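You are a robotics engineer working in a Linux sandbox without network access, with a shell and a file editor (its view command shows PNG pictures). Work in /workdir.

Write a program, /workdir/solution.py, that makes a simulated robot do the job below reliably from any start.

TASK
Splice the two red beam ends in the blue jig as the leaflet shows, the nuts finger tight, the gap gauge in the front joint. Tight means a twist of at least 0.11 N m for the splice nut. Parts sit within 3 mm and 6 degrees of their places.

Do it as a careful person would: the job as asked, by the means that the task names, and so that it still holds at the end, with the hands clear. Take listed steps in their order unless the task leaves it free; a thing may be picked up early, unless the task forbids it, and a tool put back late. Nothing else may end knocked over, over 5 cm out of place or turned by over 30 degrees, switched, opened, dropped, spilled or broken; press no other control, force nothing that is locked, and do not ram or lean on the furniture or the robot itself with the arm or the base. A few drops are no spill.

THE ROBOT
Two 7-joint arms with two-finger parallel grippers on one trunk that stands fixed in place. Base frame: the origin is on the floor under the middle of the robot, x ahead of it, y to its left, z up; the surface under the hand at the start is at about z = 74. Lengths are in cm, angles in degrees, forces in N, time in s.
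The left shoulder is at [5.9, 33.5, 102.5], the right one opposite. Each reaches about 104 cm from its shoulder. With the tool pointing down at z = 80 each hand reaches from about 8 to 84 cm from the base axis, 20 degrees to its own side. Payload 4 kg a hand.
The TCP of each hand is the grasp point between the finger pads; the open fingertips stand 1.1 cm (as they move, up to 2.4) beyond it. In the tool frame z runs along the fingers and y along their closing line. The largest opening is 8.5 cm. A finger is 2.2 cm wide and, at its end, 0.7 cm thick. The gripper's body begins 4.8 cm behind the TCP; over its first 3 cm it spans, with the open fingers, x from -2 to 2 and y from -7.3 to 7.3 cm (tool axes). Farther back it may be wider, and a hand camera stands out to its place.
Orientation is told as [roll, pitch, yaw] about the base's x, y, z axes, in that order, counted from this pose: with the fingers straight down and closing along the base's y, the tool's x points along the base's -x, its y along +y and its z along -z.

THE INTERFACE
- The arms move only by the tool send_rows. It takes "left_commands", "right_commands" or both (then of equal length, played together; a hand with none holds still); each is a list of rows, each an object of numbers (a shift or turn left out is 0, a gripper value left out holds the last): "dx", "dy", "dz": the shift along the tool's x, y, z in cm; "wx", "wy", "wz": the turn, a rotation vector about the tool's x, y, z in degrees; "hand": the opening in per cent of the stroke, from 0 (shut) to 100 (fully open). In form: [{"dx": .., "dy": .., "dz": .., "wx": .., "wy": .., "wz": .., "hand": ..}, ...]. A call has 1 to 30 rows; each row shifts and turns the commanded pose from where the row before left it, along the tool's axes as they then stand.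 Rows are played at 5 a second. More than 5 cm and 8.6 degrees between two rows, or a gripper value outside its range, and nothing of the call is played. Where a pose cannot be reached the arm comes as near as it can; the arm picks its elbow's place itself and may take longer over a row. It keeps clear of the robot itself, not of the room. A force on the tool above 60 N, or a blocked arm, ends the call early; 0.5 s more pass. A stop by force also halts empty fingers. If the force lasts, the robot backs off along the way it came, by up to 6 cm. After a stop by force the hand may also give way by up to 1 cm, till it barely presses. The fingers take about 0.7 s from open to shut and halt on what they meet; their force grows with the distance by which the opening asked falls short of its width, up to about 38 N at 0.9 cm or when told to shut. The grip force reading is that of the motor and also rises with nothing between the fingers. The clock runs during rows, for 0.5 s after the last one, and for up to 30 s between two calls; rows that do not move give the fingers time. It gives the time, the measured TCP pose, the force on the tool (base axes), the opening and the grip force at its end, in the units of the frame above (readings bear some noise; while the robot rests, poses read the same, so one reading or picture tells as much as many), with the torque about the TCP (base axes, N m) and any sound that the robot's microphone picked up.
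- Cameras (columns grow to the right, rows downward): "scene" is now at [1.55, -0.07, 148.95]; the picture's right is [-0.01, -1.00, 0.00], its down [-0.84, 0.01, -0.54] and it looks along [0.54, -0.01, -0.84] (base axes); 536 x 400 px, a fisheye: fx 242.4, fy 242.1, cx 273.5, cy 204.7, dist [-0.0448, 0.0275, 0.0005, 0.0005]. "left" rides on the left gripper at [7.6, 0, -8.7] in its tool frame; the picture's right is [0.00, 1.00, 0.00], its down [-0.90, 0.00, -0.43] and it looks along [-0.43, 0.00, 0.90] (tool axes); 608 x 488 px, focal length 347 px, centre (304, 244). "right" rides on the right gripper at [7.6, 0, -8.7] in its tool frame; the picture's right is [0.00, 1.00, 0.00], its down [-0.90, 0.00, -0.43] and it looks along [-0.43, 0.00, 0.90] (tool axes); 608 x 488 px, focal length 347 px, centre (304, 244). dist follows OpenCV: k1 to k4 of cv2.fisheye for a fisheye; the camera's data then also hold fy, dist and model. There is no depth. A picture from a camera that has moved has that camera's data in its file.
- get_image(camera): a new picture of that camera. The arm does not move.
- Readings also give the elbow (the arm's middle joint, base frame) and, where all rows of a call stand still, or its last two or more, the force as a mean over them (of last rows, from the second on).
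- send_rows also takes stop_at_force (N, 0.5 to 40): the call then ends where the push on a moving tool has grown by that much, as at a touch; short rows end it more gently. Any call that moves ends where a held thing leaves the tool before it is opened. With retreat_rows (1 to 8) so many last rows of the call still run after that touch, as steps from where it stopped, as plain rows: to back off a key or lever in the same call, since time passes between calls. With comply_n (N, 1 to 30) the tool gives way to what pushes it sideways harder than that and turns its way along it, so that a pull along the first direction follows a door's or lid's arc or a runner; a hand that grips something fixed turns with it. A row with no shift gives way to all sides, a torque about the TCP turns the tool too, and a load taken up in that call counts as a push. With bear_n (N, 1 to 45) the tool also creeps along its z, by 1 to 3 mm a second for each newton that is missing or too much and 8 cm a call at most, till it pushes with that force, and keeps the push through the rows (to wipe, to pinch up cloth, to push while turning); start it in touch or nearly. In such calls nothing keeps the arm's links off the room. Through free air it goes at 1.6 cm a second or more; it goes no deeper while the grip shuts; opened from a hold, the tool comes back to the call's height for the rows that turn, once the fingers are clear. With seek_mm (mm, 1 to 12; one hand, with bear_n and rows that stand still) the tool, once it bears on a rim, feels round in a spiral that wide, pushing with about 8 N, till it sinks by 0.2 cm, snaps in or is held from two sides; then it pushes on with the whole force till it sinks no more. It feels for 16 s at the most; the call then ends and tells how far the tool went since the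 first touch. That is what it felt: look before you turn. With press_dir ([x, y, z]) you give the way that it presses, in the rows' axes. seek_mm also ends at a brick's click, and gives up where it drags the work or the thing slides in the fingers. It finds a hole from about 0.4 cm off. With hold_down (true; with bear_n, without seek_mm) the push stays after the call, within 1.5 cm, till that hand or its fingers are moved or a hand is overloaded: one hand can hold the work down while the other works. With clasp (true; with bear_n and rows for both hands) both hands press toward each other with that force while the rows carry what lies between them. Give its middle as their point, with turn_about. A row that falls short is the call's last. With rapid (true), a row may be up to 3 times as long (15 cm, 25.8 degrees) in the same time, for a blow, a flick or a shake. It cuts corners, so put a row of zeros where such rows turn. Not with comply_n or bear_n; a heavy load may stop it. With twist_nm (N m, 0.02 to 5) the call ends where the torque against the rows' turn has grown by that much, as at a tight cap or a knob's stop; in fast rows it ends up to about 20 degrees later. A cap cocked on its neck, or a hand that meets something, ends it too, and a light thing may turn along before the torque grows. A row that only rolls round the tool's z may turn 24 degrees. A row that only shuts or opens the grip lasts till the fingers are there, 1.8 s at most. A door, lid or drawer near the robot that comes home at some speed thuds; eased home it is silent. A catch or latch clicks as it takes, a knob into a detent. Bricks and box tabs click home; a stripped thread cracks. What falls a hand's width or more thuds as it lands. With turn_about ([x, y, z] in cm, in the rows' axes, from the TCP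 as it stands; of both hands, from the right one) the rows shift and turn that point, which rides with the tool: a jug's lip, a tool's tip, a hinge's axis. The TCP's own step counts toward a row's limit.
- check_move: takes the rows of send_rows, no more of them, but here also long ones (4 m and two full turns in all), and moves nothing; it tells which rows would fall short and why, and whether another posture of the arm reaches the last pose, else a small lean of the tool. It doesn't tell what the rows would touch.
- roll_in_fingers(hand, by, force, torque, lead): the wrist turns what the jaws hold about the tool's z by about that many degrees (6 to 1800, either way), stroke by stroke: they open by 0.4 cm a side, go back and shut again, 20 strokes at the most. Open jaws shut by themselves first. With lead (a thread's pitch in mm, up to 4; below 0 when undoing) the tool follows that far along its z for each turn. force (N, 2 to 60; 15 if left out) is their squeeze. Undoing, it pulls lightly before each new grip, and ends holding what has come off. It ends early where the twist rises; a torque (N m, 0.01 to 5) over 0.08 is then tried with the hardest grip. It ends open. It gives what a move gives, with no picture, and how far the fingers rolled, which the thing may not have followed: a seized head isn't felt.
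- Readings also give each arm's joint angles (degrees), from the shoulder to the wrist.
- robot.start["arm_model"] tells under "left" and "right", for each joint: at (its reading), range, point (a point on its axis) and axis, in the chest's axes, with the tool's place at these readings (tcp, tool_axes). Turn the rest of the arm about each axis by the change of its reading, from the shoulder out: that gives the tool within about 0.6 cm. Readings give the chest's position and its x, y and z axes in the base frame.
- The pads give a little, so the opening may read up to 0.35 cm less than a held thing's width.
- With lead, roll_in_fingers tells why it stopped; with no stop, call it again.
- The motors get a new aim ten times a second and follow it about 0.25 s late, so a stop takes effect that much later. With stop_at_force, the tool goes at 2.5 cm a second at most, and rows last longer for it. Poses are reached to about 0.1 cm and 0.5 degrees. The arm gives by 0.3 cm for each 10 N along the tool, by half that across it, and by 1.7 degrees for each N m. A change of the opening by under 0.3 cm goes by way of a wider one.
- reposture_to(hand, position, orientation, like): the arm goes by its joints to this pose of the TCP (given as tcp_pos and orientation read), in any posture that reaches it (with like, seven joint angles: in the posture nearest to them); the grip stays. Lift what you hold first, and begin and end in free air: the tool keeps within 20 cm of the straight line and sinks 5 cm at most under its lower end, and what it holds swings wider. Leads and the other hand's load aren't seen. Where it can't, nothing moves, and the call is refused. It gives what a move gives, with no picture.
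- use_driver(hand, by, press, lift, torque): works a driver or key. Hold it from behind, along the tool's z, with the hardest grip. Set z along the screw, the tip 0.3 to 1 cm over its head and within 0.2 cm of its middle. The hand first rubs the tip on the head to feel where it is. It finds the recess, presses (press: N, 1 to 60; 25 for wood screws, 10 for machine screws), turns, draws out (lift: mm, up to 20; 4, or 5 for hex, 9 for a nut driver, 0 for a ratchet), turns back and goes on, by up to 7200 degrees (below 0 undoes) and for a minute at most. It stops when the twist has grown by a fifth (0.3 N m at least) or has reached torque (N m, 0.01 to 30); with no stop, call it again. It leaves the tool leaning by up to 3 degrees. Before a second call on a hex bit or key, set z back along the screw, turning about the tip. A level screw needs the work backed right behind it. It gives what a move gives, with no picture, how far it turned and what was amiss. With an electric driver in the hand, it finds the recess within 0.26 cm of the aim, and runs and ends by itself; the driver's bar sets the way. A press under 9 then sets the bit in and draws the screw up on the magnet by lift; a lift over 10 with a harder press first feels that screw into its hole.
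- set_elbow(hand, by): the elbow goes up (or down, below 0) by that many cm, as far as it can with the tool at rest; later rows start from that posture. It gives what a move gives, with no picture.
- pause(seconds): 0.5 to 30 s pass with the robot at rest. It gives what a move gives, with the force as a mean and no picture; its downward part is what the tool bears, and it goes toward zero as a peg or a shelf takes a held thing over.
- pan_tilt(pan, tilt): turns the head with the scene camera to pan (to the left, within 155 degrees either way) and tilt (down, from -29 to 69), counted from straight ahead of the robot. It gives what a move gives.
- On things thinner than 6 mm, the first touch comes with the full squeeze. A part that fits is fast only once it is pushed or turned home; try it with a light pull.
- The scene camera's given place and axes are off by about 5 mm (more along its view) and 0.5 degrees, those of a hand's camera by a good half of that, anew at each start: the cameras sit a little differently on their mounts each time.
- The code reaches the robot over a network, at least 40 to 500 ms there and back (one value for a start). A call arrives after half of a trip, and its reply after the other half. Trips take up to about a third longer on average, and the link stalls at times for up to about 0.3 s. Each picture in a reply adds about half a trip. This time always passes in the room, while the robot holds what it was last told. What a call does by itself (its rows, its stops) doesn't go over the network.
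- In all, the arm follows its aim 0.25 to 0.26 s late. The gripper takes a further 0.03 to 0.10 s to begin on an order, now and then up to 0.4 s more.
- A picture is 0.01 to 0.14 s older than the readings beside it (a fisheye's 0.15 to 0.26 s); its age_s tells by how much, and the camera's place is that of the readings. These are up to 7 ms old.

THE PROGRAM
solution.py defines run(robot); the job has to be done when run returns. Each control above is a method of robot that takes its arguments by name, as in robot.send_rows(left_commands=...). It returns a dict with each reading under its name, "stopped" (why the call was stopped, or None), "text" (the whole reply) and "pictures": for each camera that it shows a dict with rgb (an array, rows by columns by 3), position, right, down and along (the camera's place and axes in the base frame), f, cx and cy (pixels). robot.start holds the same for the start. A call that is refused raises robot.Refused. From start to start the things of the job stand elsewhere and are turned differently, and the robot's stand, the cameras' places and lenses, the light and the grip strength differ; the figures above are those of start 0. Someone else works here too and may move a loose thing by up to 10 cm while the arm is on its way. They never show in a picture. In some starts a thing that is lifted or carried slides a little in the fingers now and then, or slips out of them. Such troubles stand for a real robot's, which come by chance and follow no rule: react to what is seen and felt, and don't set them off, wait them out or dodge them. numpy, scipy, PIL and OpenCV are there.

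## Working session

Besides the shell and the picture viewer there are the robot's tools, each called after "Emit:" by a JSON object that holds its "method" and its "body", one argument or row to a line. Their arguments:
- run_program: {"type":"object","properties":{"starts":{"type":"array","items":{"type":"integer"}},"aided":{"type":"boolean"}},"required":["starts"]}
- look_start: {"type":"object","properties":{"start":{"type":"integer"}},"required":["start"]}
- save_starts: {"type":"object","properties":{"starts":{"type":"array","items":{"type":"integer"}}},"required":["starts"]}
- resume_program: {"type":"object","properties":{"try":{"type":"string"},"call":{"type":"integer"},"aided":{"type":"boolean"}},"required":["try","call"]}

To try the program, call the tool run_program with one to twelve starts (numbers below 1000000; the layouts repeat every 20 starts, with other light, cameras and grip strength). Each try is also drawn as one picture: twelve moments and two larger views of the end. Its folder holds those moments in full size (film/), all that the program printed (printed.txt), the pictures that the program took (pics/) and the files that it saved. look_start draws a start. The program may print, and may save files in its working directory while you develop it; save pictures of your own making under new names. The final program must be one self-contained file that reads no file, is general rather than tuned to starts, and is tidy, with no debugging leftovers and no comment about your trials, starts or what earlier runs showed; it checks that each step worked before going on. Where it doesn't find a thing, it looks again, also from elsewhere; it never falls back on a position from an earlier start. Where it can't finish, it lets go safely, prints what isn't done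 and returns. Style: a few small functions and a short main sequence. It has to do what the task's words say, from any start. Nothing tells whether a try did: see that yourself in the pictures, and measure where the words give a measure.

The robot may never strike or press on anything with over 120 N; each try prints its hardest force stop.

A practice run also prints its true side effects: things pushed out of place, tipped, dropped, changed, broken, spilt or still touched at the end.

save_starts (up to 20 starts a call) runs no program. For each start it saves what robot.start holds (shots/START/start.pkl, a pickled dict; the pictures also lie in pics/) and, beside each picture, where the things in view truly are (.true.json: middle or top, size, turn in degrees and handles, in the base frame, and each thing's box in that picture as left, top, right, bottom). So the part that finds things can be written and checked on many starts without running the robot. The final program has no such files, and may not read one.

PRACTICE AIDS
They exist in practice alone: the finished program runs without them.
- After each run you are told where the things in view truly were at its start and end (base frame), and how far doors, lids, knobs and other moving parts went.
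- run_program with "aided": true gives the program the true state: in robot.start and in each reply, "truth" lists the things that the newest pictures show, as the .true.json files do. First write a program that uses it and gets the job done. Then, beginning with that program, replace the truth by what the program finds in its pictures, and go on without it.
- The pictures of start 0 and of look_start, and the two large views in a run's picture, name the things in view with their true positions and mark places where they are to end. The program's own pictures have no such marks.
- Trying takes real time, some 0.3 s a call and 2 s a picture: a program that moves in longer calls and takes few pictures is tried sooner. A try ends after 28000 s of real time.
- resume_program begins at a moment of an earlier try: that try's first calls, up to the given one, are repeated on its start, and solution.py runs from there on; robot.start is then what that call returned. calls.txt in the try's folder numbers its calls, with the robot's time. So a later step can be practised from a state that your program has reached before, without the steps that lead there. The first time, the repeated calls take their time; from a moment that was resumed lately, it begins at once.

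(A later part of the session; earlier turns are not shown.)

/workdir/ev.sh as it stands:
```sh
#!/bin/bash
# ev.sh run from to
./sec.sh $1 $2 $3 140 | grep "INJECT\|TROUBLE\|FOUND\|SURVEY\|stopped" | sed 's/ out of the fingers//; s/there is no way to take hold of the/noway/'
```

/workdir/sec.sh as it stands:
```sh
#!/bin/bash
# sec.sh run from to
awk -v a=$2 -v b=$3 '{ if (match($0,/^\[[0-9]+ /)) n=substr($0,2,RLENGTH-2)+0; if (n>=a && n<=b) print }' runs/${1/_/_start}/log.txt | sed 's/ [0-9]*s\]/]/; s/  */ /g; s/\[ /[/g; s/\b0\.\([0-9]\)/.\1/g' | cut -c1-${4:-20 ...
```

```bash
cd /workdir && cat src/f_task.py
```

```text
# ---------------------------------------------------------------- planning a grip

# For each part: its width between the pads, how much wider the jaws open, the fingertips' height over its
# middle, the headings of the grip, the leans of the hand, and how deep it sinks into its seat.
Handling = namedtuple("Handling", "width spare tips headings leans depth")
HANDLING = {
    BOLT: Handling(1.2, 1.6, -0.75, range(0, 360, 15), [0], 0.65),
    PLATE: Handling(5.0, 1.2, -0.25, [90, 270], [0, 8, -8, 14, -14], 3.0),
    BEAM: Handling(0.6, 1.6, 0.45, [90, 270], [0, 8, -8, 16, -16, 24, -24], 2.4),
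    WASHER: Handling(2.4, 1.3, -0.1, range(0, 360, 15), [0], 1.4),
    NUT: Handling(1.9, 1.2, -0.35, range(0, 360, 60), [0], 1.15),
    GAUGE: Handling(1.7, 1.2, -0.3, [90, 270], [0, 10, -10], 1.4),
}
# A grip's pose is that of the tool in the part's frame; rest is how the part is to lie when it is set down, and
# skew is how the tool stands off that pose until the closing fingers have turned the part.
Grip = namedtuple("Grip", "cost pose width rest skew", defaults=[turn(), turn()])
Plan = namedtuple("Plan", "cost arm grip opening goal")


def square_grips(shape, leans):
    """The ways to hold a part for fitting it."""
    how = HANDLING[shape]
    return [Grip(abs(lean), shift(x, 0, how.tips + 1.1 * abs(np.sin(np.radians(lean)))) @ turn(z=heading) @ turn(y=lean)
                 @ DOWN @ shift(z=-finger_reach(how.width)), how.width)
            for lean, heading, x in grid(leans, how.headings, [4.725, -4.725] if shape is BEAM else [0])]


def rough_grips(part):
    """The ways to get hold of a small part that lies askew, next to a wall or far away."""
    shape, level, grips = part.shape, tilt_of(part.pose) < 1, []
    first = yaw_of(part.pose) if level else np.degrees(np.arctan2(part.pose[1, 2], part.pose[0, 2]))
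    step = 15 if shape in (NUT, WASHER) or level and shape is BOLT else 90
    middle = inv(part.pose) @ shift(*moved(part.pose, np.array([0, 0, 0.5 * (shape is BOLT)])))
    for heading, lean, aside, deep in grid(range(0, 360, step), range(-60, 61, 12), [-0.75, -0.4, 0, 0.4, 0.75],
                                           [0.6, 0.35, 0.1, -0.15]):
        tips = middle @ turn(z=first + heading) @ turn(y=lean) @ DOWN @ shift(aside, 0, deep)
        x, y, z = moved(inv(tips), shape.points).T
        width, held = (2 * np.max((abs(y) + abs(shape.radii[:, 0]))[(abs(x) < 1.1 - rim) & (z < -rim)], initial=0)
                       for rim in (-0.1, 0.18))
        slant, skew = 180 - tilt_of(tips), abs(tips[2, 1])
        rights = slant < 63 and skew < 0.2
        if held > max(0.95 * width, 0.85 * HANDLING[shape].width):
            cost = max(abs(lean), slant) / 4 + 40 * skew if rights else abs(lean) / 4 + 55 + 15 * (heading % 90 > 0)
            cost += 25 * (0.6 - deep) + 5 * abs(aside) + 15 * (held - HANDLING[shape].width)
            grips.append(Grip(cost, tips @ shift(z=-finger_reach(held)), held, turn() if rights else placed(part.pose, 0)))
    return grips


def spare_grips(shape):
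    """The ways to get hold of a large part that has fallen badly: off its middle, askew, less deep, or by a rim."""
    middle, places, grips = square_grips(shape, range(-48, 49, 12)), [0, 1.5, -1.5, 3, -3], []
    if shape is PLATE:
        places += [5, -5, 7.5, -7.5]
        middle += [Grip(50, turn(y=side) @ turn(z=heading) @ DOWN @ shift(z=-3.7), 0.6, turn(y=-side / 2))
                   for side, heading in grid([90, -90], [90, 270])]
    for grip, (y, angle, back) in product(middle, grid(places, range(-20, 21, 10), [0, 0.25])):
        skew = shift(z=1.4 + grip.width / 2 * np.radians(abs(angle))) @ turn(x=angle) @ shift(z=-1.4)
        cost = grip.cost + y * y + abs(angle) + 40 * back
        grips.append(grip._replace(cost=cost, pose=shift(y=y) @ grip.pose @ shift(z=-back), skew=skew))
    return grips


def choose(bench, part, grips, goals, least=0.12, stretch=0):
    """The arm, the grip and the one of the goals that leave the most room at the least cost; a failed grip costs more."""
    spare, things, plans = HANDLING[part.shape].spare, bench.things(but=part), []
    for arm, grip in product(bench.arms, grips):
        way = [shift(z=0.2) @ part.pose @ grip.pose @ grip.skew @ shift(z=-back) for back in (0, 1, 2.5, 5)]
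        if not (arm.reaches(way[0], stretch) and arm.reaches(way[-1], stretch)):
            continue
        for opening in grip.width + np.array([spare, spare / 2]):
            room = min(arm.room(things, way, opening), arm.room(things, way[:1], grip.width))
            if room > least:
                cost = grip.cost + 3 * (arm is not bench.arm) + arm.strain(way[0]) - 10 * (opening - grip.width)
                cost += 25 * sum(apart(way[0], old) < 1.5 and norm(rotvec(inv(old) @ way[0])) < 25 for old in bench.gripped)
                plans.append(Plan(cost - 60 * min(room, 0.4) - 3 * min(room, 1.5), arm, grip, opening, None))
            if room > 0.2:
                break
    for plan in sorted(plans, key=lambda plan: plan.cost)[:200]:
        for goal in goals(plan.arm, plan.grip):
            if all(plan.arm.reaches(shift(z=height) @ goal @ plan.grip.pose) for height in (0, 5)):
                return plan._replace(goal=goal)
    return None


def plan_fitting(bench, part, seat):
    """How one arm can take a part straight to its seat, if it can."""
    def goals(arm, grip):
        return sorted((seat.pose @ turn(z=angle) for angle in range(0, 360, part.shape.period)),
                      key=lambda goal: arm.strain(goal @ grip.pose))
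    if part.shape is not seat.shape or part.shape.small and tilt_of(part.pose) > 1:
        return None
    return choose(bench, part, square_grips(part.shape, HANDLING[part.shape].leans), goals)


def free_places(bench, arm, part, grip):
    """Poses for a part on the bare table in front of the jig, where both arms get at it, or for a plate on its rack."""
    things, shape, foot = bench.things(but=part), part.shape, part.shape.foot(grip.rest)
    spots = sorted(bench.jig[:3, 3] + grid([-11, -13.5, -16], range(-12, 13, 3), [foot]),
                   key=lambda spot: abs(spot[1]) / 30 - min([shape.size + 4] + [thing.distance(spot) for thing in things]))
    racks = [(thing.pose @ shift(x, 0, 2 + foot), 180) for thing in things for x in (4.5, -4.5) if thing.shape is RACK]
    for spot, step in racks * (shape is PLATE) + [(shift(*spot), 15) for spot in spots[:8]]:
        for goal in sorted((spot @ turn(z=angle) @ grip.rest for angle in range(0, 360, step)),
                           key=lambda goal: arm.strain(goal @ grip.pose) + 5 * abs(goal[0, 2] + 0.2)):
            above = shift(z=1) @ goal
            if (arm.reaches(goal @ grip.pose) and clearance(things, moved(above, shape.points)) > 0.9
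                    and arm.room(things, [above @ grip.pose], grip.width + 1.2) > 0.3 and apart(goal, part.pose) > 2):
                yield goal


def plan_moving(bench, part):
    """How a part can be brought to a better place and if possible stood upright; if need be with no margins left."""
    def goals(arm, grip):
        return free_places(bench, arm, part, grip)
    grips = rough_grips(part) if part.shape.small else spare_grips(part.shape)
    return choose(bench, part, grips, goals) or choose(bench, part, grips, goals, least=-0.1, stretch=2.3)


# ---------------------------------------------------------------- handling parts

def pick(bench, part, plan):
    """Takes a part as planned, after a last look from right above it. A thin washer is gripped softly."""
    arm, grip, name = bench.use(plan.arm), plan.grip, part.shape.name
    bench.gripped.append(part.pose @ grip.pose @ grip.skew)
    arm.grip(8.5)
    arm.travel(bench.gripped[-1] @ shift(z=-5), bench.things())
    seen = fit(part.shape, part.pose, [arm.look()], LEVEL, others=screens(bench.things(but=part), part.pose[:3, 3]))
    log("last look", (seen.pose - part.pose)[:2, 3], seen.score)
    if seen.score < 0.5 * part.score or apart(seen.pose, part.pose) > 0.4:
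        raise Trouble(f"the {name} is no longer there")
    arm.grip(plan.opening)
    tool = seen.pose @ grip.pose @ grip.skew
    if arm.creep(tool @ shift(z=-0.6), 0.5, 5):
        raise Trouble(f"the fingers met something above the {name}")
    arm.settle(tool @ shift(z=-0.6))
    arm.creep(shift(z=-0.4 * (part.shape is WASHER)) @ tool, 0.12, 3.5)
    log("down", (arm.pose - tool)[:3, 3])
    arm.grip(grip.width - 0.45 if part.shape is WASHER and grip.width > 2 else 0)
    log("gripped", arm.width, G.last[arm.side + "_contact_force"])
    if not -0.3 < arm.width - grip.width < 0.4 + tilt_of(grip.skew) / 25:
        raise Trouble(f"the fingers missed the {name}")
    arm.load = Thing(part.shape, grip.skew @ shift(y=-(inv(arm.pose) @ tool)[1, 3]) @ inv(arm.pose) @ seen.pose)
    bench.loose.remove(part)
    if arm.creep(shift(z=5) @ arm.pose, 0.5, 20):
        arm.load = None
        raise Trouble(f"the {name} does not come free")


def check_load(arm):
    """Looks whether the load has slid in the fingers, and takes note of where it is now."""
    view, shape, held = arm.look(), arm.load.shape, arm.load.pose
    keep(arm, view)
    view.pose = inv(arm.pose) @ view.pose
    stiffness, steps = LEVEL if shape.small else PINCHED, np.arange(-1.5, 1.55, 0.1)
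    swung = [shift(z=2) @ turn(y=angle) @ shift(z=-2) @ held for angle in range(-24, 25, 4)]
    offsets = grid(steps / 2, [0], [0]) if shape is WASHER else grid([0] if shape.small else steps, [0], steps[12:])
    kept = fit(shape, held, [view], stiffness, (3, 2, 2))
    slid = best(fit(shape, pose, [view], stiffness, (3, 2, 2))
                for pose in search(shape, [held] if shape is WASHER else swung, [view], offsets, 1.3, 3))
    log("in hand", arm.width, "kept", (kept.pose - held)[:3, 3], kept.score,
        "slid", (slid.pose - held)[:3, 3], rotvec(slid.pose @ inv(held)).round(), slid.score)
    if slid.score > max(kept.score + 0.1, 0.25):
        arm.load.pose = slid.pose
    elif kept.score > LIKELY:
        arm.load.pose = kept.pose


def release(arm):
    arm.load = None
    arm.grip(min(arm.width + 1, 8.5))
    arm.follow(arm.path(arm.pose, arm.pose @ shift(z=-2.5), 1.0))
    arm.rise(2.5)


def set_down(bench, arm, goal):
    """Stands the load on the table."""
    shape = arm.load.shape
    arm.travel(shift(z=5) @ goal @ inv(arm.load.pose), bench.things())
    check_load(arm)
    tool = goal @ inv(arm.load.pose)
    if not arm.creep(shift(z=1.5) @ tool, 0.5, 5):
        arm.creep(shift(z=-1) @ tool, 0.12, 3)
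    log("set down", (arm.pose - tool)[:3, 3])
    release(arm)
    bench.loose.append(Thing(shape, goal, 0.9))


def insert(bench, arm, goal):
    """Lowers the load into its seat, and feels for the way in if it lands on a rim."""
    def left():
        return arm.pose[2, 3] - home[2, 3]

    def press(force):
        arm.creep(shift(z=-left() - 0.5) @ arm.pose, 0.12, force)
        log("touch", (arm.pose - home)[:3, 3], G.last[arm.side + "_contact_force"])

    shape, depth = arm.load.shape, HANDLING[arm.load.shape].depth
    slack = {WASHER: 0.7, NUT: 1.14}.get(shape, 0.3)
    arm.travel(shift(z=depth + 2.5) @ goal @ inv(arm.load.pose), bench.things())
    for aside in (0, 0.08, -0.08, 0.16, -0.16, 0.24, -0.24):
        check_load(arm)
        home = goal @ shift(y=aside * (shape is GAUGE)) @ inv(arm.load.pose)
        if not arm.creep(shift(z=depth + 0.35) @ home, 0.4, 5):
            arm.settle(shift(z=depth + 0.35) @ home)
            arm.creep(shift(z=-0.5) @ home, 0.12, 4)
        log("touch", (arm.pose - home)[:3, 3], G.last[arm.side + "_contact_force"])
        if left() > slack and aside and shape is not GAUGE:
            arm.send([{}] * 3, bear_n=8, seek_mm=3)
            log("seek", (arm.pose - home)[:3, 3], G.last[arm.side + "_contact_force"])
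            press(4)
        if 0.15 < left() < depth - 0.4:
            press(9)
        if left() < slack:
            return
        arm.rise(depth + 1.3 - left())
    raise Trouble(f"the {shape.name} does not go into its place")


def tighten(arm, goal):
    """Runs a nut down until it has proved tight twice; one that binds on the way is turned back first."""
    def roll(by, **limit):
        reply = arm.call("roll_in_fingers", by=by, force=15, lead=float(np.sign(by) * PITCH), **limit)
        log("roll", reply["fingers rolled"], reply["stopped"], arm.width, (arm.pose - goal)[:3, 3])
        return np.sign(by) * abs(reply["fingers rolled"]) / 3600 * PITCH, "torque asked" in (reply["stopped"] or "")

    arm.load, left, proofs = None, THREAD, 0
    for _ in range(12):
        gone, tight = roll(720, torque=TWIST)
        left -= gone
        if tight and left > 0.25:
            left, tight = min(left - roll(-360)[0], THREAD), False
        proofs = proofs + 1 if tight else 0
        if proofs == 2:
            return arm.rise(5)
        arm.grip(max(arm.width, 2.7))
        height = finger_reach(2) + HANDLING[NUT].tips + max(left, 0)
        arm.creep(shift(*goal[:3, 3]) @ shift(z=height) @ turn(z=yaw_of(arm.pose)) @ DOWN, 0.12, 5)
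    raise Trouble("the nut does not run down its bolt")


def confirm(bench, seats):
    """Looks which of the seats hold their parts; a part that sits amiss counts as loose again."""
    arm, spot = bench.use(bench.arm), np.mean([seat.pose[:3, 3] for seat in seats], axis=0)
    arm.grip(8.5)
    roll = arm.posture(arm.pose)[2]
    views = [view for back in (0, 70) for view in arm.look_from(spot, roll - back * np.sign(roll), 9, bench.things())]
    if not views:
        raise Trouble("the hand gets no view of the jig")
    for seat in seats:
        bench.fixed = [thing for thing in bench.fixed if thing is not seat]
        seen = fit(seat.shape, seat.pose, views, others=[thing for thing in bench.fixed if apart(thing.pose, seat.pose) < 10])
        log("placed", seat.shape.name, (seen.pose - seat.pose)[:3, 3], rotvec(seen.pose @ inv(seat.pose)).round(), seen.score)
        keep(arm, views[-1], seat)
        least, slant = (0.33, 10) if seat.shape.small else (0.4, 6)
        if seen.score > least:
            bench.loose = [thing for thing in bench.loose if thing.shape is not seat.shape or apart(thing.pose, seen.pose) > 1]
            if norm((seen.pose - seat.pose)[:3, 3]) < 0.3 and tilt_of(seen.pose) < slant:
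                bench.fixed.append(seat)
            else:
                bench.loose.append(seen)


def install(bench, part, seat):
    """Brings a part into its seat or, if it lies badly for that, to a better place."""
    fitting = plan_fitting(bench, part, seat)
    plan = fitting or plan_moving(bench, part)
    log("FOUND", part.shape.name, part.pose[:3, 3], yaw_of(part.pose), tilt_of(part.pose), part.score,
        "fit" if fitting else "MOVE", plan and (plan.arm.side, round(plan.cost), round(180 - tilt_of(part.pose @ plan.grip.pose)), round(180 - tilt_of(plan.grip.pose)), round(float(plan.grip.width), 1), round(float(plan.opening), 1)))
    if not plan:
        raise Trouble(f"there is no way to take hold of the {part.shape.name}")
    pick(bench, part, plan)
    if not fitting:
        set_down(bench, plan.arm, plan.goal)
        return
    insert(bench, plan.arm, plan.goal)
    if part.shape is NUT:
        tighten(plan.arm, plan.goal)
        bench.fixed.append(seat)
    else:
        release(plan.arm)
        confirm(bench, [seat])
    if seat not in bench.fixed:
        raise Trouble(f"the {part.shape.name} does not sit right")


def let_go(bench):
    """Frees the working hand: what it holds is stood on the table, and it rises clear."""
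    arm = bench.arm
    if arm.load:
        places = free_places(bench, bench.use(arm), arm.load, Grip(0, inv(arm.load.pose), arm.width))
        set_down(bench, arm, next(places, placed(arm.pose @ arm.load.pose, bench.jig[:3, 3] + [-14, 0, 1])))
    arm.grip(min(arm.width + 1, 8.5))
    arm.rise(max(0, TABLE + 13 - arm.pose[2, 3]))


def recover(bench, seat):
    """After a mishap: frees the hand, and looks what has become of the part and of the bolts that stand free."""
    spot = np.r_[bench.arm.pose[:2, 3], TABLE + 4]
    let_go(bench)
    bench.inspect(spot)
    plates = [thing for thing in bench.things() if thing.shape is PLATE]
    seats = [seat] * (seat.shape is not NUT) + [bolt for bolt in bench.fixed if bolt.shape is BOLT
                                                and all(plate.distance(bolt.pose[:3, 3]) > 4 for plate in plates)]
    if seats and norm(spot - bench.jig[:3, 3]) < 12 + 2 * seat.shape.size:
        confirm(bench, seats)


# ---------------------------------------------------------------- the job

# The leaflet's steps: each part with its seat in the jig's frame.
STEPS = ([(BOLT, shift(0, y, 4.13)) for y in HOLES] + [(PLATE, shift(0, 0, 3.3))]
         + [(BEAM, shift(0, y, 3.8)) for y in (-4.77, 4.77)] + [(PLATE, shift(0, 0, 4.3))]
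         + [(WASHER, shift(0, y, 4.72)) for y in HOLES] + [(NUT, shift(0, y, 5.35)) for y in HOLES]
         + [(GAUGE, shift(-4.72, 0, 6.52))])


def assemble(bench):
    """Fills the seats in the leaflet's order, going on after each mishap."""
    seats, mishap = [Thing(shape, bench.jig @ pose) for shape, pose in STEPS], False
    for _ in range(4 * len(seats)):
        seat = next((seat for seat in seats if seat not in bench.fixed), None)
        if not seat:
            return
        try:
            if mishap:
                recover(bench, seat)
            elif part := bench.find(seat):
                install(bench, part, seat)
            else:
                print(f"No {seat.shape.name} is to be seen.")
                return
            mishap = False
            save(bench)
        except (Trouble, bench.robot.Refused) as trouble:
            print(f"Mishap: {trouble}.")
            log("TROUBLE", trouble, bench.arm.pose[:3, 3])
            mishap = True


def withdraw(bench):
    """Takes the hands clear of the work, and tells what is not done."""
    done = Counter(thing.shape for thing in bench.fixed)
    lacking = [f"{count} x {shape.name}" for shape, count in (Counter(shape for shape, _ in STEPS) - done).items()]
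    print("Not fitted: " + ", ".join(lacking) if lacking else "The splice is complete.")
    with suppress(Trouble, bench.robot.Refused):
        if bench.arm:
            let_go(bench)
            bench.use(None)


def run(robot):
    bench = Bench(robot)
    try:
        bench.find_jig()
        bench.survey()
        assemble(bench)
    except (Trouble, robot.Refused) as trouble:
        print(f"Stopped: {trouble}.")
    finally:
        withdraw(bench)
```

```bash
cd /workdir && for s in 25 27 20 29; do echo == $s; ./ev.sh 020_$s 0 5000 | cut -c1-130; done
```

```text
== 25
[93] SURVEY () jig100 leaf100 boar100 rack100 beam64 beam59 gap 57 cove67 cove64 wash62 wash61 wash61 wash58 bolt54 nut52 bolt51 b
[104] FOUND bolt [40.9 -22.33 75.88] -16.34 .00 .42 fit ('left', -41, 0, 0, 1.2, 2.8)
[145] FOUND bolt [70.54 9.05 75.88] 14.01 .00 .47 fit ('left', -43, 0, 0, 1.2, 2.8)
[182] FOUND bolt [48.67 1.38 75.88] 34.85 .00 .46 fit ('left', -43, 0, 0, 1.2, 2.8)
[191] INJECT bolt 3 5 [-2.91 -2.59 7.27] 55.28
[193] TROUBLE the bolt slipped [57.1 2.5 82.9]
[222] FOUND bolt [71.99 -7.58 75.88] -16.39 .00 .42 MOVE ('right', -42, 12, 12, 1.1, 2.7)
[251] FOUND bolt [43.9 8.15 75.88] 14.93 .00 .47 fit ('left', -43, 0, 0, 1.2, 2.8)
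[290] FOUND bolt [53.25 2.05 75.66] 83.53 102.80 .46 MOVE ('left', -21, 48, 55, 1.1, 2.7)
[318] FOUND bolt [46.5 7.96 75.88] 45.08 .00 .45 fit ('left', -43, 0, 0, 1.2, 2.8)
[359] FOUND cover plate [44. 31.99 76.3 ] .02 .00 .66 fit ('left', -39, 0, 0, 5.0, 6.2)
[370] INJECT cover plate 26 38 [-4.52 7.88 10.21] -128.36
[372] TROUBLE the cover plate slipped [55.57 12.7 86.26]
[441] SURVEY (55, 16) beam60 beam60 gap 58 cove67 wash62 wash62 wash64 wash67 nut53 nut53 nut52 nut52 cove62
[491] SURVEY (-30, 16) beam61 beam65 gap 63 cove64 wash59 wash59 wash59 wash64 nut53 nut51 nut50 nut52 cove57
[552] SURVEY (-115, 16) beam59 beam62 gap 61 cove64 wash59 wash65 wash61 wash63 nut53 nut53 nut51 nut52 cove60 bolt25
== 27
[94] SURVEY () jig100 leaf100 boar100 rack100 beam62 beam59 gap 59 cove68 cove64 wash69 wash69 wash65 wash64 nut55 nut55 nut54 bol
[105] FOUND bolt [41.72 -11.7 75.88] 20.92 .00 .41 fit ('right', -43, 0, 0, 1.2, 2.8)
[146] FOUND bolt [42.25 -29.7 75.88] 6.06 .00 .44 fit ('right', -43, 0, 0, 1.2, 2.8)
[183] FOUND bolt [72.99 -24.74 75.88] 75.83 .00 .48 fit ('right', -43, 0, 0, 1.2, 2.8)
[194] INJECT bolt 7 9 [1.67 -4.7 7.17] 61.85
[227] TROUBLE the bolt does not sit right [59.99 -7.37 86.98]
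[252] FOUND bolt [59.73 -9.25 77.56] 78.70 88.98 .54 MOVE ('right', -18, 48, 41, 1.1, 2.7)
[280] FOUND bolt [46.55 1.09 75.88] -16.35 .00 .42 fit ('right', -43, 0, 0, 1.2, 2.8)
[319] FOUND bolt [63.84 -52.14 75.88] 60.24 .00 .45 fit ('right', -43, 0, 0, 1.2, 2.8)
[358] FOUND cover plate [44. 22.01 76.3 ] -.11 .00 .65 fit ('left', -39, 0, 0, 5.0, 6.2)
[368] INJECT cover plate 10 14 [-2.84 5.1 10.56] -.07
[370] TROUBLE the cover plate slipped [57.11 .12 86.4 ]
[397] FOUND cover plate [56.51 .23 76.63] 174.65 26.58 .57 fit ('left', -21, 27, 0, 5.0, 6.2)
[503] TROUBLE the cover plate does not go into its place [59.92 -4.36 83.06]
[580] SURVEY (55, 16) beam56 beam59 gap 59 cove63 wash65 wash67 wash66 wash65 nut54 nut51 nut56 nut55 cove64 bolt41 bolt30
[589] FOUND bolt [61.28 1.31 77.52] -11.87 84.43 .44 MOVE ('right', 47, 36, 120, 1.1, 2.7)
[618] FOUND bolt [44.06 -13.9 74.72] 31.67 99.37 .36 MOVE ('right', 19, 0, 99, 1.1, 2.7)
[648] FOUND bolt [44.03 -17.04 74.78] 24.89 97.88 .40 MOVE ('right', -12, 36, 62, 1.1, 2.7)
[680] FOUND bolt [49.07 -1.94 75.88] 30.58 .00 .49 fit ('right', -43, 0, 0, 1.2, 2.8)
[731] FOUND bolt [64.9 -6.47 75.83] -86.88 97.13 .42 MOVE ('right', 13, 0, 97, 1.1, 2.7)
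[762] FOUND bolt [43.98 -13.87 74.87] 25.39 96.45 .38 MOVE ('right', -13, 36, 60, 1.1, 2.7)
[790] FOUND bolt [48.97 -1.93 75.88] 33.20 .00 .41 fit ('right', -43, 0, 0, 1.2, 2.8)
[837] stopped: stopped in row 3 (right hand): it sank and bears again, or is held from two sides; the commanded pose is now the me
[845] stopped: stopped in row 3 (right hand): it sank and bears again, or is held from two sides; the commanded pose is now the me
[853] stopped: stopped in row 3 (right hand): it sank and bears again, or is held from two sides; the commanded pose is now the me
[856] TROUBLE the bolt does not go into its place [59.29 -1.57 81.86]
[892] FOUND bolt [60.66 -1.54 77.52] 97.31 81.71 .43 MOVE ('left', 2, 24, 58, 1.1, 2.7)
[924] FOUND bolt [49.02 -16.93 75.88] 29.56 .00 .47 fit ('right', -43, 0, 0, 1.2, 2.8)
[960] FOUND bolt [43.96 -13.86 75.88] 17.35 .00 .41 fit ('right', -43, 0, 0, 1.2, 2.8)
[985] stopped: stopped in row 3 (right hand): it sank and bears again, or is held from two sides; the commanded pose is now the me
[1006] FOUND cover plate [43.82 .9 74.3 ] 150.26 .00 .62 fit ('right', -27, 0, 0, 5.0, 6.2)
[1043] FOUND beam end [74.99 27.58 76.75] 79.55 .00 .63 fit ('left', -43, 0, 0, .6, 2.2)
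[1078] FOUND beam end [69.49 13.71 76.75] 176.59 .00 .63 fit ('left', -44, 0, 0, .6, 2.2)
[1118] FOUND cover plate [53.01 21.99 76.3 ] 179.90 .00 .65 fit ('left', -39, 0, 0, 5.0, 6.2)
[1162] FOUND washer [48.72 -31.02 75.72] 3.83 .00 .60 fit ('right', -34, 0, 0, 2.4, 3.7)
[1201] FOUND washer [51.52 -25.88 74.92] 5.54 .00 .57 fit ('right', -26, 0, 0, 2.4, 3.7)
[1243] FOUND washer [53.65 -39.2 74.92] -8.01 .00 .58 fit ('right', -26, 0, 0, 2.4, 3.7)
[1255] INJECT washer 10 14 [-1.17 -8.25 10.08] 23.43
[1257] TROUBLE the washer slipped [58.8 -13.2 86.41]
[1284] FOUND washer [58.78 -13.19 78.72] -63.96 .00 .54 fit ('right', -26, 0, 0, 2.4, 3.7)
[1323] FOUND washer [48.76 -41. 75.72] -5.89 .00 .67 fit ('right', -33, 0, 0, 2.4, 3.7)
[1333] INJECT washer 9 16 [-4.3 -18.19 9.8 ] -48.99
[1335] TROUBLE the washer slipped [55.74 -23.11 85.8 ]
[1356] FOUND washer [55.25 -27.31 74.92] 115.33 .00 .60 fit ('right', -26, 0, 0, 2.4, 3.7)
[1398] FOUND nut [56.36 -34.91 75.3 ] 18.25 .00 .50 fit ('right', -33, 0, 0, 1.9, 3.1)
[1411] INJECT nut 12 16 [-.3 1.33 10.6 ] 53.39
[1413] TROUBLE the nut slipped [59.7 -3.7 86.58]
== 20
[94] SURVEY () jig100 leaf100 boar100 rack100 beam60 beam59 gap 62 cove69 cove62 wash70 wash70 wash69 wash69 nut57 bolt57 nut56 bo
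[105] FOUND bolt [56.91 -9.91 76.83] -14.13 .00 .43 fit ('right', -32, 0, 0, 1.2, 2.8)
[140] FOUND bolt [56.41 -4.09 76.83] 3.50 .00 .54 fit ('right', -24, 0, 0, 1.2, 2.8)
[175] FOUND bolt [41.76 -22.76 75.88] 19.56 .00 .53 fit ('right', -43, 0, 0, 1.2, 2.8)
[184] INJECT bolt 9 11 [-1.85 -4.51 7.28] 2.13
[186] TROUBLE the bolt slipped [58.29 -4.52 83.13]
[213] FOUND bolt [58.27 -4.55 78.78] 69.06 .00 .47 fit ('right', -43, 0, 0, 1.2, 2.8)
[250] FOUND bolt [74.09 -26.6 75.88] 10.98 .00 .45 fit ('right', -43, 0, 0, 1.2, 2.8)
[289] FOUND cover plate [44.02 27.01 76.3 ] -.06 .00 .64 fit ('left', -39, 0, 0, 5.0, 6.2)
[299] INJECT cover plate 10 14 [-2.98 4.76 10.44] .08
[301] TROUBLE the cover plate slipped [57. 4.79 86.38]
[328] FOUND cover plate [54.29 4. 75.92] 166.63 19.31 .58 fit ('left', -27, 19, 0, 5.0, 6.2)
[367] FOUND beam end [71.03 39.06 76.75] 25.27 .00 .63 fit ('left', -44, 0, 0, .6, 2.2)
[400] FOUND beam end [68.81 21.51 76.75] 156.77 .00 .65 fit ('left', -44, 0, 0, .6, 2.2)
[448] FOUND cover plate [52.98 26.99 76.3 ] 179.99 .00 .63 fit ('left', -39, 0, 0, 5.0, 6.2)
[484] FOUND washer [55.23 -29.86 74.92] -63.86 .00 .65 fit ('right', -26, 0, 0, 2.4, 3.7)
[519] FOUND washer [55.81 -22.24 74.92] 6.92 .00 .64 fit ('right', -26, 0, 0, 2.4, 3.7)
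[529] INJECT washer 6 12 [-1.8 -8.49 9.38] 20.83
[531] TROUBLE the washer slipped [58.23 -8.56 85.63]
[558] FOUND washer [58.1 -8.48 78.72] -90.79 .00 .66 fit ('right', -26, 0, 0, 2.4, 3.7)
[596] FOUND washer [48.75 -26. 75.72] -98.70 .00 .70 fit ('right', -31, 0, 0, 2.4, 3.7)
[609] INJECT washer 10 16 [-3.58 -9.7 9.95] -143.87
[611] TROUBLE the washer slipped [56.37 -9.7 85.96]
[638] FOUND washer [55. -19.78 74.92] 5.64 .00 .64 fit ('right', -26, 0, 0, 2.4, 3.7)
[677] FOUND washer [48.73 -36.01 75.72] -68.78 .00 .65 fit ('right', -32, 0, 0, 2.4, 3.7)
[713] FOUND nut [60.06 -29.97 75.3 ] -6.86 .00 .52 fit ('right', -33, 0, 0, 1.9, 3.1)
[726] INJECT nut 13 16 [-.08 4.16 10.73] -.28
[728] TROUBLE the nut slipped [59.87 4.2 86.76]
[749] FOUND nut [59.91 4.35 79.1 ] 54.57 .00 .52 MOVE ('right', -20, 0, 0, 1.9, 3.1)
[776] FOUND nut [46.53 .06 74.5 ] 12.16 .00 .51 fit ('right', -33, 0, 0, 1.9, 3.1)
[803] FOUND nut [59.7 -35.48 75.3 ] 22.86 .00 .54 fit ('right', -33, 0, 0, 1.9, 3.1)
[812] INJECT nut 12 16 [-.09 -3.47 10.61] 54.21
[814] TROUBLE the nut slipped [59.86 -3.42 86.75]
[835] FOUND nut [50.71 -41.26 74.5 ] 12.44 .00 .55 MOVE ('right', -22, 0, 0, 2.1, 3.3)
[865] FOUND nut [46.52 -.04 74.5 ] 61.98 .00 .50 fit ('right', -33, 0, 0, 1.9, 3.1)
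[881] stopped: stopped in row 2 (right hand): the held thing left the tool; the commanded pose is now the measured one
[881] TROUBLE the nut slipped [60. 2.66 84.77]
[902] FOUND nut [60.01 2.39 80.5 ] .10 .00 .46 fit ('right', -36, 0, 0, 1.9, 3.1)
[911] TROUBLE the nut slipped [60.36 2.65 85.5 ]
[932] FOUND nut [54.54 -16.44 74.92] -179.98 35.28 .42 MOVE ('right', -4, 24, 11, 2.2, 3.4)
[959] FOUND nut [46.53 -.1 74.5 ] 15.44 .00 .51 fit ('right', -33, 0, 0, 1.9, 3.1)
== 29
[93] SURVEY () jig100 leaf100 boar100 rack100 beam61 beam59 gap 56 cove68 cove62 wash70 wash69 wash68 wash67 nut55 nut55 bolt55 nu
[102] FOUND bolt [35.97 -4.21 75.88] 44.20 .00 .48 fit ('left', -43, 0, 0, 1.2, 2.8)
[140] FOUND bolt [48.52 -40.19 75.88] -1.73 .00 .48 fit ('right', -43, 0, 0, 1.2, 2.8)
[179] FOUND bolt [62.51 -6.49 75.88] -6.70 .00 .45 fit ('right', -43, 0, 0, 1.2, 2.8)
[191] INJECT bolt 2 7 [8.51 -8.69 7.08] -4.29
[193] TROUBLE the bolt slipped [58.49 -3.68 82.77]
[220] FOUND bolt [34.3 -9.18 75.88] 6.75 .00 .49 fit ('right', -43, 0, 0, 1.2, 2.8)
[254] FOUND bolt [58.45 -3.51 75.88] 1.44 .00 .50 fit ('right', -39, 0, 0, 1.2, 2.8)
[295] FOUND cover plate [34. 31.99 76.3 ] -.04 .00 .66 fit ('left', -39, 0, 0, 5.0, 6.2)
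[329] FOUND beam end [56.81 28.46 76.75] 13.25 .00 .63 fit ('left', -44, 0, 0, .6, 2.2)
[367] FOUND beam end [57.46 42.93 76.75] 156.93 .00 .65 fit ('left', -44, 0, 0, .6, 2.2)
[404] FOUND cover plate [43. 32. 76.3] 179.95 .00 .64 fit ('left', -39, 0, 0, 5.0, 6.2)
[414] INJECT cover plate 22 38 [-2.87 10.79 10.78] 72.10
[416] TROUBLE the cover plate slipped [47.13 15.78 86.62]
[443] FOUND cover plate [47.42 19.38 75.12] 102.89 20.74 .61 MOVE ('left', -12, 21, 0, 5.0, 6.2)
[453] stopped: stopped in row 4 (left hand): the held thing left the tool; the commanded pose is now the measured one
[453] TROUBLE the cover plate slipped [46.77 21.4 82.5 ]
[480] FOUND cover plate [47.59 19.57 74.84] 90.58 13.49 .62 MOVE ('left', -17, 13, 0, 5.0, 6.2)
[490] TROUBLE the cover plate slipped [49.01 20.11 77.93]
[517] FOUND cover plate [47.58 19.28 74.86] 89.67 14.10 .62 MOVE ('left', -9, 14, 0, 5.0, 6.2)
[548] FOUND cover plate [43. 31.99 76.3 ] .02 .00 .65 fit ('left', -39, 0, 0, 5.0, 6.2)
[584] FOUND washer [38.74 -26.03 75.72] -.32 .00 .57 fit ('right', -36, 0, 0, 2.4, 3.7)
[594] INJECT washer 22 29 [-2.39 -.18 10.42] 109.27
[596] TROUBLE the washer slipped [47.63 4.74 86.36]
[623] FOUND washer [38.74 -21. 75.72] -67.30 .00 .68 fit ('right', -29, 0, 0, 2.4, 3.7)
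[661] FOUND washer [47.62 4.85 78.72] -88.02 .00 .60 fit ('right', -26, 0, 0, 2.4, 3.7)
[675] INJECT washer 1 12 [-2.47 -.09 11.53] -87.87
[677] TROUBLE the washer slipped [47.54 4.92 87.79]
[704] FOUND washer [47.09 4.9 78.61] -89.31 21.90 .57 MOVE ('right', -7, 12, 10, 2.4, 3.7)
[715] TROUBLE the washer slipped [46.87 4.78 81.63]
[742] FOUND washer [47.07 5.07 78.55] -120.82 20.29 .58 MOVE ('right', 22, 12, 8, 2.4, 3.7)
[772] FOUND washer [36.41 4.94 74.12] 63.02 .00 .66 fit ('left', -26, 0, 0, 2.4, 3.7)
[813] FOUND washer [43.6 -19.01 74.92] -1.32 .00 .57 fit ('right', -26, 0, 0, 2.4, 3.7)
[852] FOUND washer [38.73 -31.01 75.72] -40.13 .00 .61 fit ('right', -31, 0, 0, 2.4, 3.7)
[892] FOUND nut [49.46 -30.14 75.3 ] 57.41 .00 .52 fit ('right', -33, 0, 0, 1.9, 3.1)
[902] INJECT nut 13 18 [-.34 -1.47 10.37] 107.60
[904] TROUBLE the nut slipped [49.66 3.49 86.56]
[927] FOUND nut [48.42 6.15 79.2 ] 45.70 7.40 .46 MOVE ('left', -16, 0, 7, 2.1, 3.3)
[955] FOUND nut [36.59 5.11 74.5 ] 25.50 .00 .52 fit ('left', -33, 0, 0, 1.9, 3.1)
[987] FOUND nut [44.11 -12.19 75.3 ] 11.64 .00 .51 fit ('right', -33, 0, 0, 1.9, 3.1)
[996] INJECT nut 5 12 [-3.35 -8.68 11.63] 6.91
[998] TROUBLE the nut slipped [46.65 -3.71 87.63]
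[1019] FOUND nut [48.27 -21.9 75.3 ] 52.70 .00 .51 fit ('right', -33, 0, 0, 1.9, 3.1)
```

```bash
cd /workdir && cat build.py inject.py t17.py show.py; ls runs/020_start25 | tail -30 | tr '\n' ' '
```

```text
import sys,glob,ast,re
src=''.join(open(f).read() for f in sorted(glob.glob('/workdir/src/*.py')))
if sys.argv[1]!='final':
    rest=[a for a in sys.argv[2:] if not a.endswith('.py')]
    src+=open('/workdir/dev.py').read()+f'\nLAST={int(sys.argv[1])}\nRESUME={tuple(rest)!r}\n'
    src+=''.join(open(a).read() for a in sys.argv[2:] if a.endswith('.py'))
else:
    drop=set()
    for n in ast.walk(ast.parse(src)):
        if isinstance(n,ast.Expr) and isinstance(n.value,ast.Call) and getattr(n.value.func,'id','') in ('log','keep','save'): drop|=set(range(n.lineno,n.end_lineno+1))
    src=''.join(l for i,l in enumerate(src.splitlines(True),1) if i not in drop)
compile(src,'s','exec'); open('/workdir/solution.py','w').write(src); print(src.count('\n'),'lines')

STEPS[14:]=[]
_follow=Arm.follow
def follow(arm,poses,**o):
    if not hasattr(G,'rng'):
        G.rng=np.random.default_rng(int(abs(arm.robot.start['left_tcp_pos'][0]*1000+arm.robot.start['left_contact_force'][0]*77))+1)
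        G.drops={G.rng.choice([2,3]),G.rng.choice([4,7]),*G.rng.choice([8,9,10,11],2,replace=False),12,13}
    k=sum(t.shape in HANDLING for t in G.b.fixed); by=[f.name for f in traceback.extract_stack()[-3:-1]]
    if arm.load and k in G.drops and by==['insert','travel'] and arm.load.shape is STEPS[k][0]:
        G.drops.remove(k); d=G.rng.uniform(1,12); n=1+int(np.argmin([abs(apart(p,poses[-1])-d) for p in poses])); _follow(arm,poses[:n])
        log('INJECT',arm.load.shape.name,n,len(poses),(inv(G.b.jig)@arm.pose@arm.load.pose)[:3,3],yaw_of(inv(G.b.jig)@arm.pose@arm.load.pose))
        arm.read(arm.robot.send_rows(**{arm.side+'_commands':[{'hand':(arm.width+.5)/8.5*100},{},{},{'hand':0},{}]}))
        arm.send([{}])
        poses=poses[n-1:]
    return _follow(arm,poses,**o)
Arm.follow=follow
def tighten(arm,goal):
    arm.load=None; arm.call("roll_in_fingers",by=720,force=15,lead=PITCH,torque=TWIST); arm.rise(5)
_save=save
def save(b):
    _save(b)
    if G.n>1400: raise StopIteration
from t14 import *
def at(run,n):
    R='runs/'+run.replace('_','_start'); S=pickle.load(open([f for f in sorted(glob.glob(R+'/state*.pkl')) if int(f[-8:-4])<=n][-1],'rb')); b=bench_from(S)
    v=loadview([f for f in sorted(glob.glob(R+'/v*.pkl')) if int(f[-8:-4])>n][0]); b.loose=v.loose; b.fixed=v.fixed
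    k=sum(t.shape in HANDLING for t in b.fixed); return b,Thing(STEPS[k][0],b.jig@STEPS[k][1])
if __name__=='__main__':
  import re
  for run in sys.argv[1:]:
    seen=set()
    for l in open('runs/'+run.replace('_','_start')+'/log.txt'):
        m=re.match(r'\[(\d+) .*FOUND [a-z ]*\[([^\]]*)\]',l)
        if m:
            p=np.array(m[2].split(),float)
            if tuple(p.round()) in seen or int(m[1])>1400: continue
            seen.add(tuple(p.round())); b,seat=at(run,int(m[1])); part=min(b.loose,key=lambda t:norm(t.pose[:3,3]-p))
            if 'MOVE' in l and tilt_of(part.pose)<1 and part.shape is not NUT: continue
            txt,f,plan=tell(b,part,seat)
            if not f or plan.opening-plan.grip.width<1: print(run,m[1],txt,flush=True)
# show.py run n[:crop[:scale]] ...   draws saved views with load / fixed things
from off import *
SHAPES={s.name:s for s in (BOLT,NUT,WASHER,PLATE,BEAM,GAUGE,JIG,BOARD,RACK,LEAFLET)}
def unpack(T): return [Thing(SHAPES[n],p,s) for n,p,s in T]
def loadview(f):
    d=pickle.load(open(f,'rb')); d['P']['rgb']=cv2.imdecode(d['P']['rgb'],1)
    v=View(d['P'],NS(**d)); v.d=NS(**d); v.fixed=unpack(d['fixed']); v.loose=unpack(d['loose']); v.n=int(f[-8:-4])
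    v.load=[Thing(t.shape,d['pose']@t.pose) for t in unpack(d['load'])]
    return v
def rv(run,n): return loadview(glob.glob(f'runs/{run}*/v{int(n):04d}.pkl' if '_' not in run else f'runs/{run.replace("_","_start")}/v{int(n):04d}.pkl')[0])
if __name__=='__main__':
    ims=[]; mode=sys.argv[2]
    for n in sys.argv[3:]:
        v=rv(sys.argv[1],n); T=(v.load if 'l' in mode else [])+([t for t in v.fixed+v.loose if t.shape is not LEAFLET and t.score>.3] if 'a' in mode else [])
        if 'h' in mode: ims.append(draw(v,T,3,gamma=.7).crop((224*3,215*3,384*3,345*3)))
        else: ims.append(draw(v,T,2,gamma=.8).resize((520,417),Image.LANCZOS))
    mont(ims,'tmp/a.png',min(3,len(ims)))
v0470.pkl v0473.pkl v0476.pkl v0479.pkl v0482.pkl v0485.pkl v0488.pkl v0491.pkl v0496.pkl v0499.pkl v0502.pkl v0505.pkl v0508.pkl v0511.pkl v0514.pkl v0517.pkl v0520.pkl v0523.pkl v0526.pkl v0531.pkl v0534.pkl v0537.pkl v0540.pkl v0543.pkl v0546.pkl v0549.pkl v0552.pkl v0557.pkl v0560.pkl v0563.pkl 
```

```bash
cd /workdir && export OMP_NUM_THREADS=1 OPENBLAS_NUM_THREADS=1; ./sec.sh 020_25 370 400 150; ls runs/020_start25 | grep "v03[789]" | tr '\n' ' '; python show.py 020_25 a $(ls runs/020_start25 | grep "v03[789]" | sed 's/v0//; s/.pkl//' | head -6); ./sec.sh 020_20 865 912 160
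```

```text
[370] INJECT cover plate 26 38 [-4.52 7.88 10.21] -128.36
[372] TROUBLE the cover plate slipped out of the fingers [55.57 12.7 86.26]
[390] placed cover plate [.01 -.01 -.09] [-0. 10. -0.] .23
[390] placed bolt [-.07 -.07 -.31] [-7. -1. 3.] .00
[390] truth-believed [1.03 -1.14 -.43] yaw -1.24 tilt 72
[390] placed bolt [.03 .04 -.09] [-1. 0. 1.] .50
[390] truth-believed [.01 .06 -.03] yaw -.24 tilt 0
[390] placed bolt [-.02 -.04 -.07] [0. 0. -4.] .45
[390] truth-believed [-.01 -.04 -.03] yaw -.24 tilt 0
[390] placed bolt [-.01 .02 .03] [1. -0. 2.] .47
[390] truth-believed [-.03 .06 -.03] yaw .76 tilt 0
[390] === STATE 3 cpu 125 wall 935
v0378.pkl v0381.pkl v0384.pkl v0387.pkl v0390.pkl v0393.pkl v0396.pkl v0399.pkl [865] FOUND nut [46.52 -.04 74.5 ] 61.98 .00 .50 fit ('right', -33, 0, 0, 1.9, 3.1)
[868] last look [.02 -.01] .47
[871] down [.01 .07 -.03]
[872] gripped 1.87 [-1.0, .4, .1]
[876] truth-believed [-.08 .07 -.59] yaw .02 tilt 3
[876] in hand 1.87 kept [.05 .01 0. ] .14 slid [0. 0. .5] [0. 0. -1.] .52
[880] touch [.04 -.01 1.2 ] [-1.1, -.5, .1]
[881] stopped: stopped in row 2 (right hand): the held thing left the tool; the commanded pose is now the measured one
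[881] TROUBLE the nut slipped out of the fingers [60. 2.66 84.77]
[893] === STATE 13 cpu 168 wall 2467
[902] FOUND nut [60.01 2.39 80.5 ] .10 .00 .46 fit ('right', -36, 0, 0, 1.9, 3.1)
[905] last look [-0. -.03] .38
[909] down [.06 .04 -.01]
[910] gripped 1.93 [-.7, -.9, .6]
[911] TROUBLE the nut slipped out of the fingers [60.36 2.65 85.5 ]
```

View /workdir/tmp/a.png

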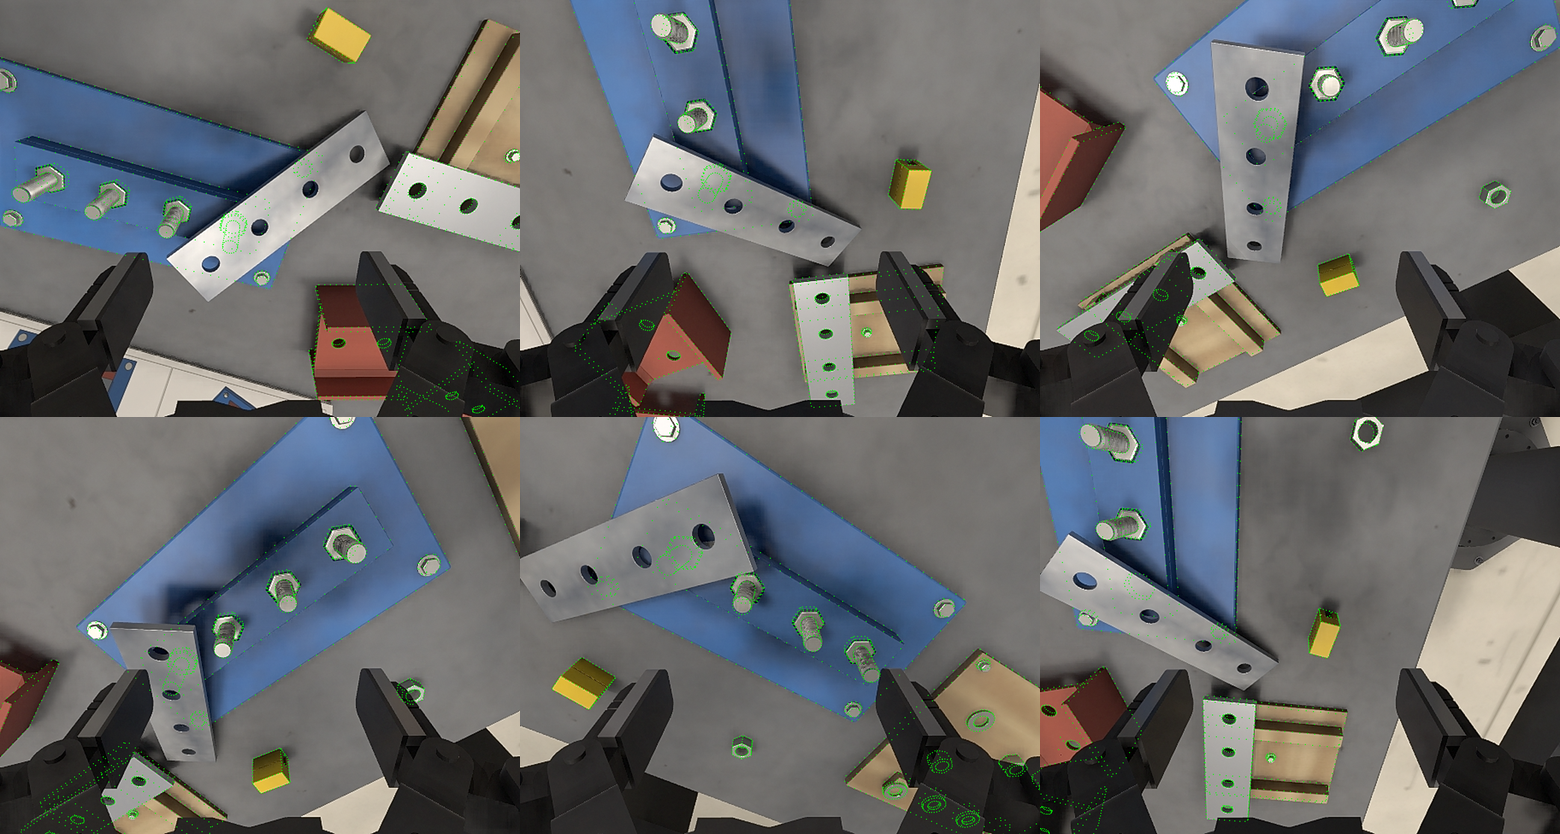

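```bash
cd /workdir && export OMP_NUM_THREADS=1 OPENBLAS_NUM_THREADS=1; ./sec.sh 020_20 911 1100 170; grep -n "" runs/020_start20/calls.txt | sed -n '878,884p;908,914p' | cut -c1-260; python show.py 020_20 a $(ls runs/020_start20 | grep "v09[123]" | sed 's/v0//; s/.pkl//' | head -6)
```

```text
[911] TROUBLE the nut slipped out of the fingers [60.36 2.65 85.5 ]
[923] === STATE 13 cpu 171 wall 2547
[932] FOUND nut [54.54 -16.44 74.92] -179.98 35.28 .42 MOVE ('right', -4, 24, 11, 2.2, 3.4)
[935] last look [-0. .01] .42
[938] down [.05 -.03 -.01]
[939] gripped 2.21 [.4, .6, -.1]
[943] truth-believed [-.01 -.07 .06] yaw -.03 tilt 4
[943] in hand 2.21 kept [-.03 0. 0. ] .48 slid [.03 0. .01] [-0. 8. 0.] .50
[946] set down [.03 -0. -.01]
[949] === STATE 13 cpu 245 wall 2719
[959] FOUND nut [46.53 -.1 74.5 ] 15.44 .00 .51 fit ('right', -33, 0, 0, 1.9, 3.1)
[962] last look [-.04 .05] .47
[966] down [-.01 .01 -.01]
[967] gripped 1.90 [-.2, .2, .4]
[972] truth-believed [-.03 .02 -.08] yaw -.01 tilt 0
[972] in hand 1.87 kept [-.03 -.02 0. ] .50 slid [.03 -.02 -.1 ] [0. -0. -0.] .50
[974] touch [.06 .08 2. ] [.5, .0, -.1]
[977] truth-believed [-.03 -.05 0. ] yaw .19 tilt 0
[977] truth-believed [-.03 -.15 -1.4 ] yaw -3.81 tilt 0
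[977] in hand 1.87 kept [.01 .01 -0. ] .45 slid [.01 .01 -0. ] [-0. -0. -0.] .45
[979] touch [.11 .03 2.01] [.9, .7, 1.6]
[980] seek [-.16 .02 1.94] [.9, -3.0, 8.7]
[983] touch [-.39 .18 1.95] [.1, -1.1, 1.2]
[986] truth-believed [.05 -.01 .07] yaw -.63 tilt 0
[986] truth-believed [.45 -.11 -1.33] yaw -12.63 tilt 0
[986] in hand 1.87 kept [-.04 -0. 0. ] .47 slid [.03 0. -.1 ] [-0. -0. -2.] .46
[988] touch [-.03 .06 1.93] [-.5, .0, .5]
[989] seek [-.08 .47 1.88] [-2.3, -1.5, 9.1]
[991] touch [0. .37 1.9 ] [.4, .1, -.1]
[994] truth-believed [.02 -.01 .13] yaw -2.08 tilt 1
[994] truth-believed [.02 -.41 -1.37] yaw -22.08 tilt 0
[994] in hand 1.87 kept [-.02 -.01 0. ] .44 slid [-.02 .02 -.01] [0. -4. 1.] .44
[1003] touch [.11 .08 1.86] [.5, .6, -.4]
[1004] seek [-.02 .34 1.82] [-2.8, -4.3, 9.5]
[1006] touch [-.09 .49 1.82] [-.2, -.1, .3]
[1009] truth-believed [-.04 -.05 .22] yaw .31 tilt 0
[1009] truth-believed [.06 -.45 -1.38] yaw .31 tilt 0
[1009] in hand 1.87 kept [-.05 0. -0. ] .42 slid [0. .02 -.11] [-0. -4. -1.] .41
[1018] touch [.08 -.01 .94] [.9, -.7, .4]
[1020] === STATE 14 cpu 247 wall 3675
[1024] END
878:878 1568.5 s send_rows
879:879 1570.6 s send_rows
880:880 1572.1 s send_rows
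881:881 1573.6 s send_rows
882:882 1574.9 s send_rows
883:883 1576.3 s send_rows
884:884 1578.0 s send_rows
908:908 1618.2 s send_rows
909:909 1620.3 s send_rows
910:910 1621.7 s send_rows
911:911 1623.5 s send_rows
912:912 1624.9 s send_rows
913:913 1626.2 s send_rows
914:914 1628.2 s send_rows
```

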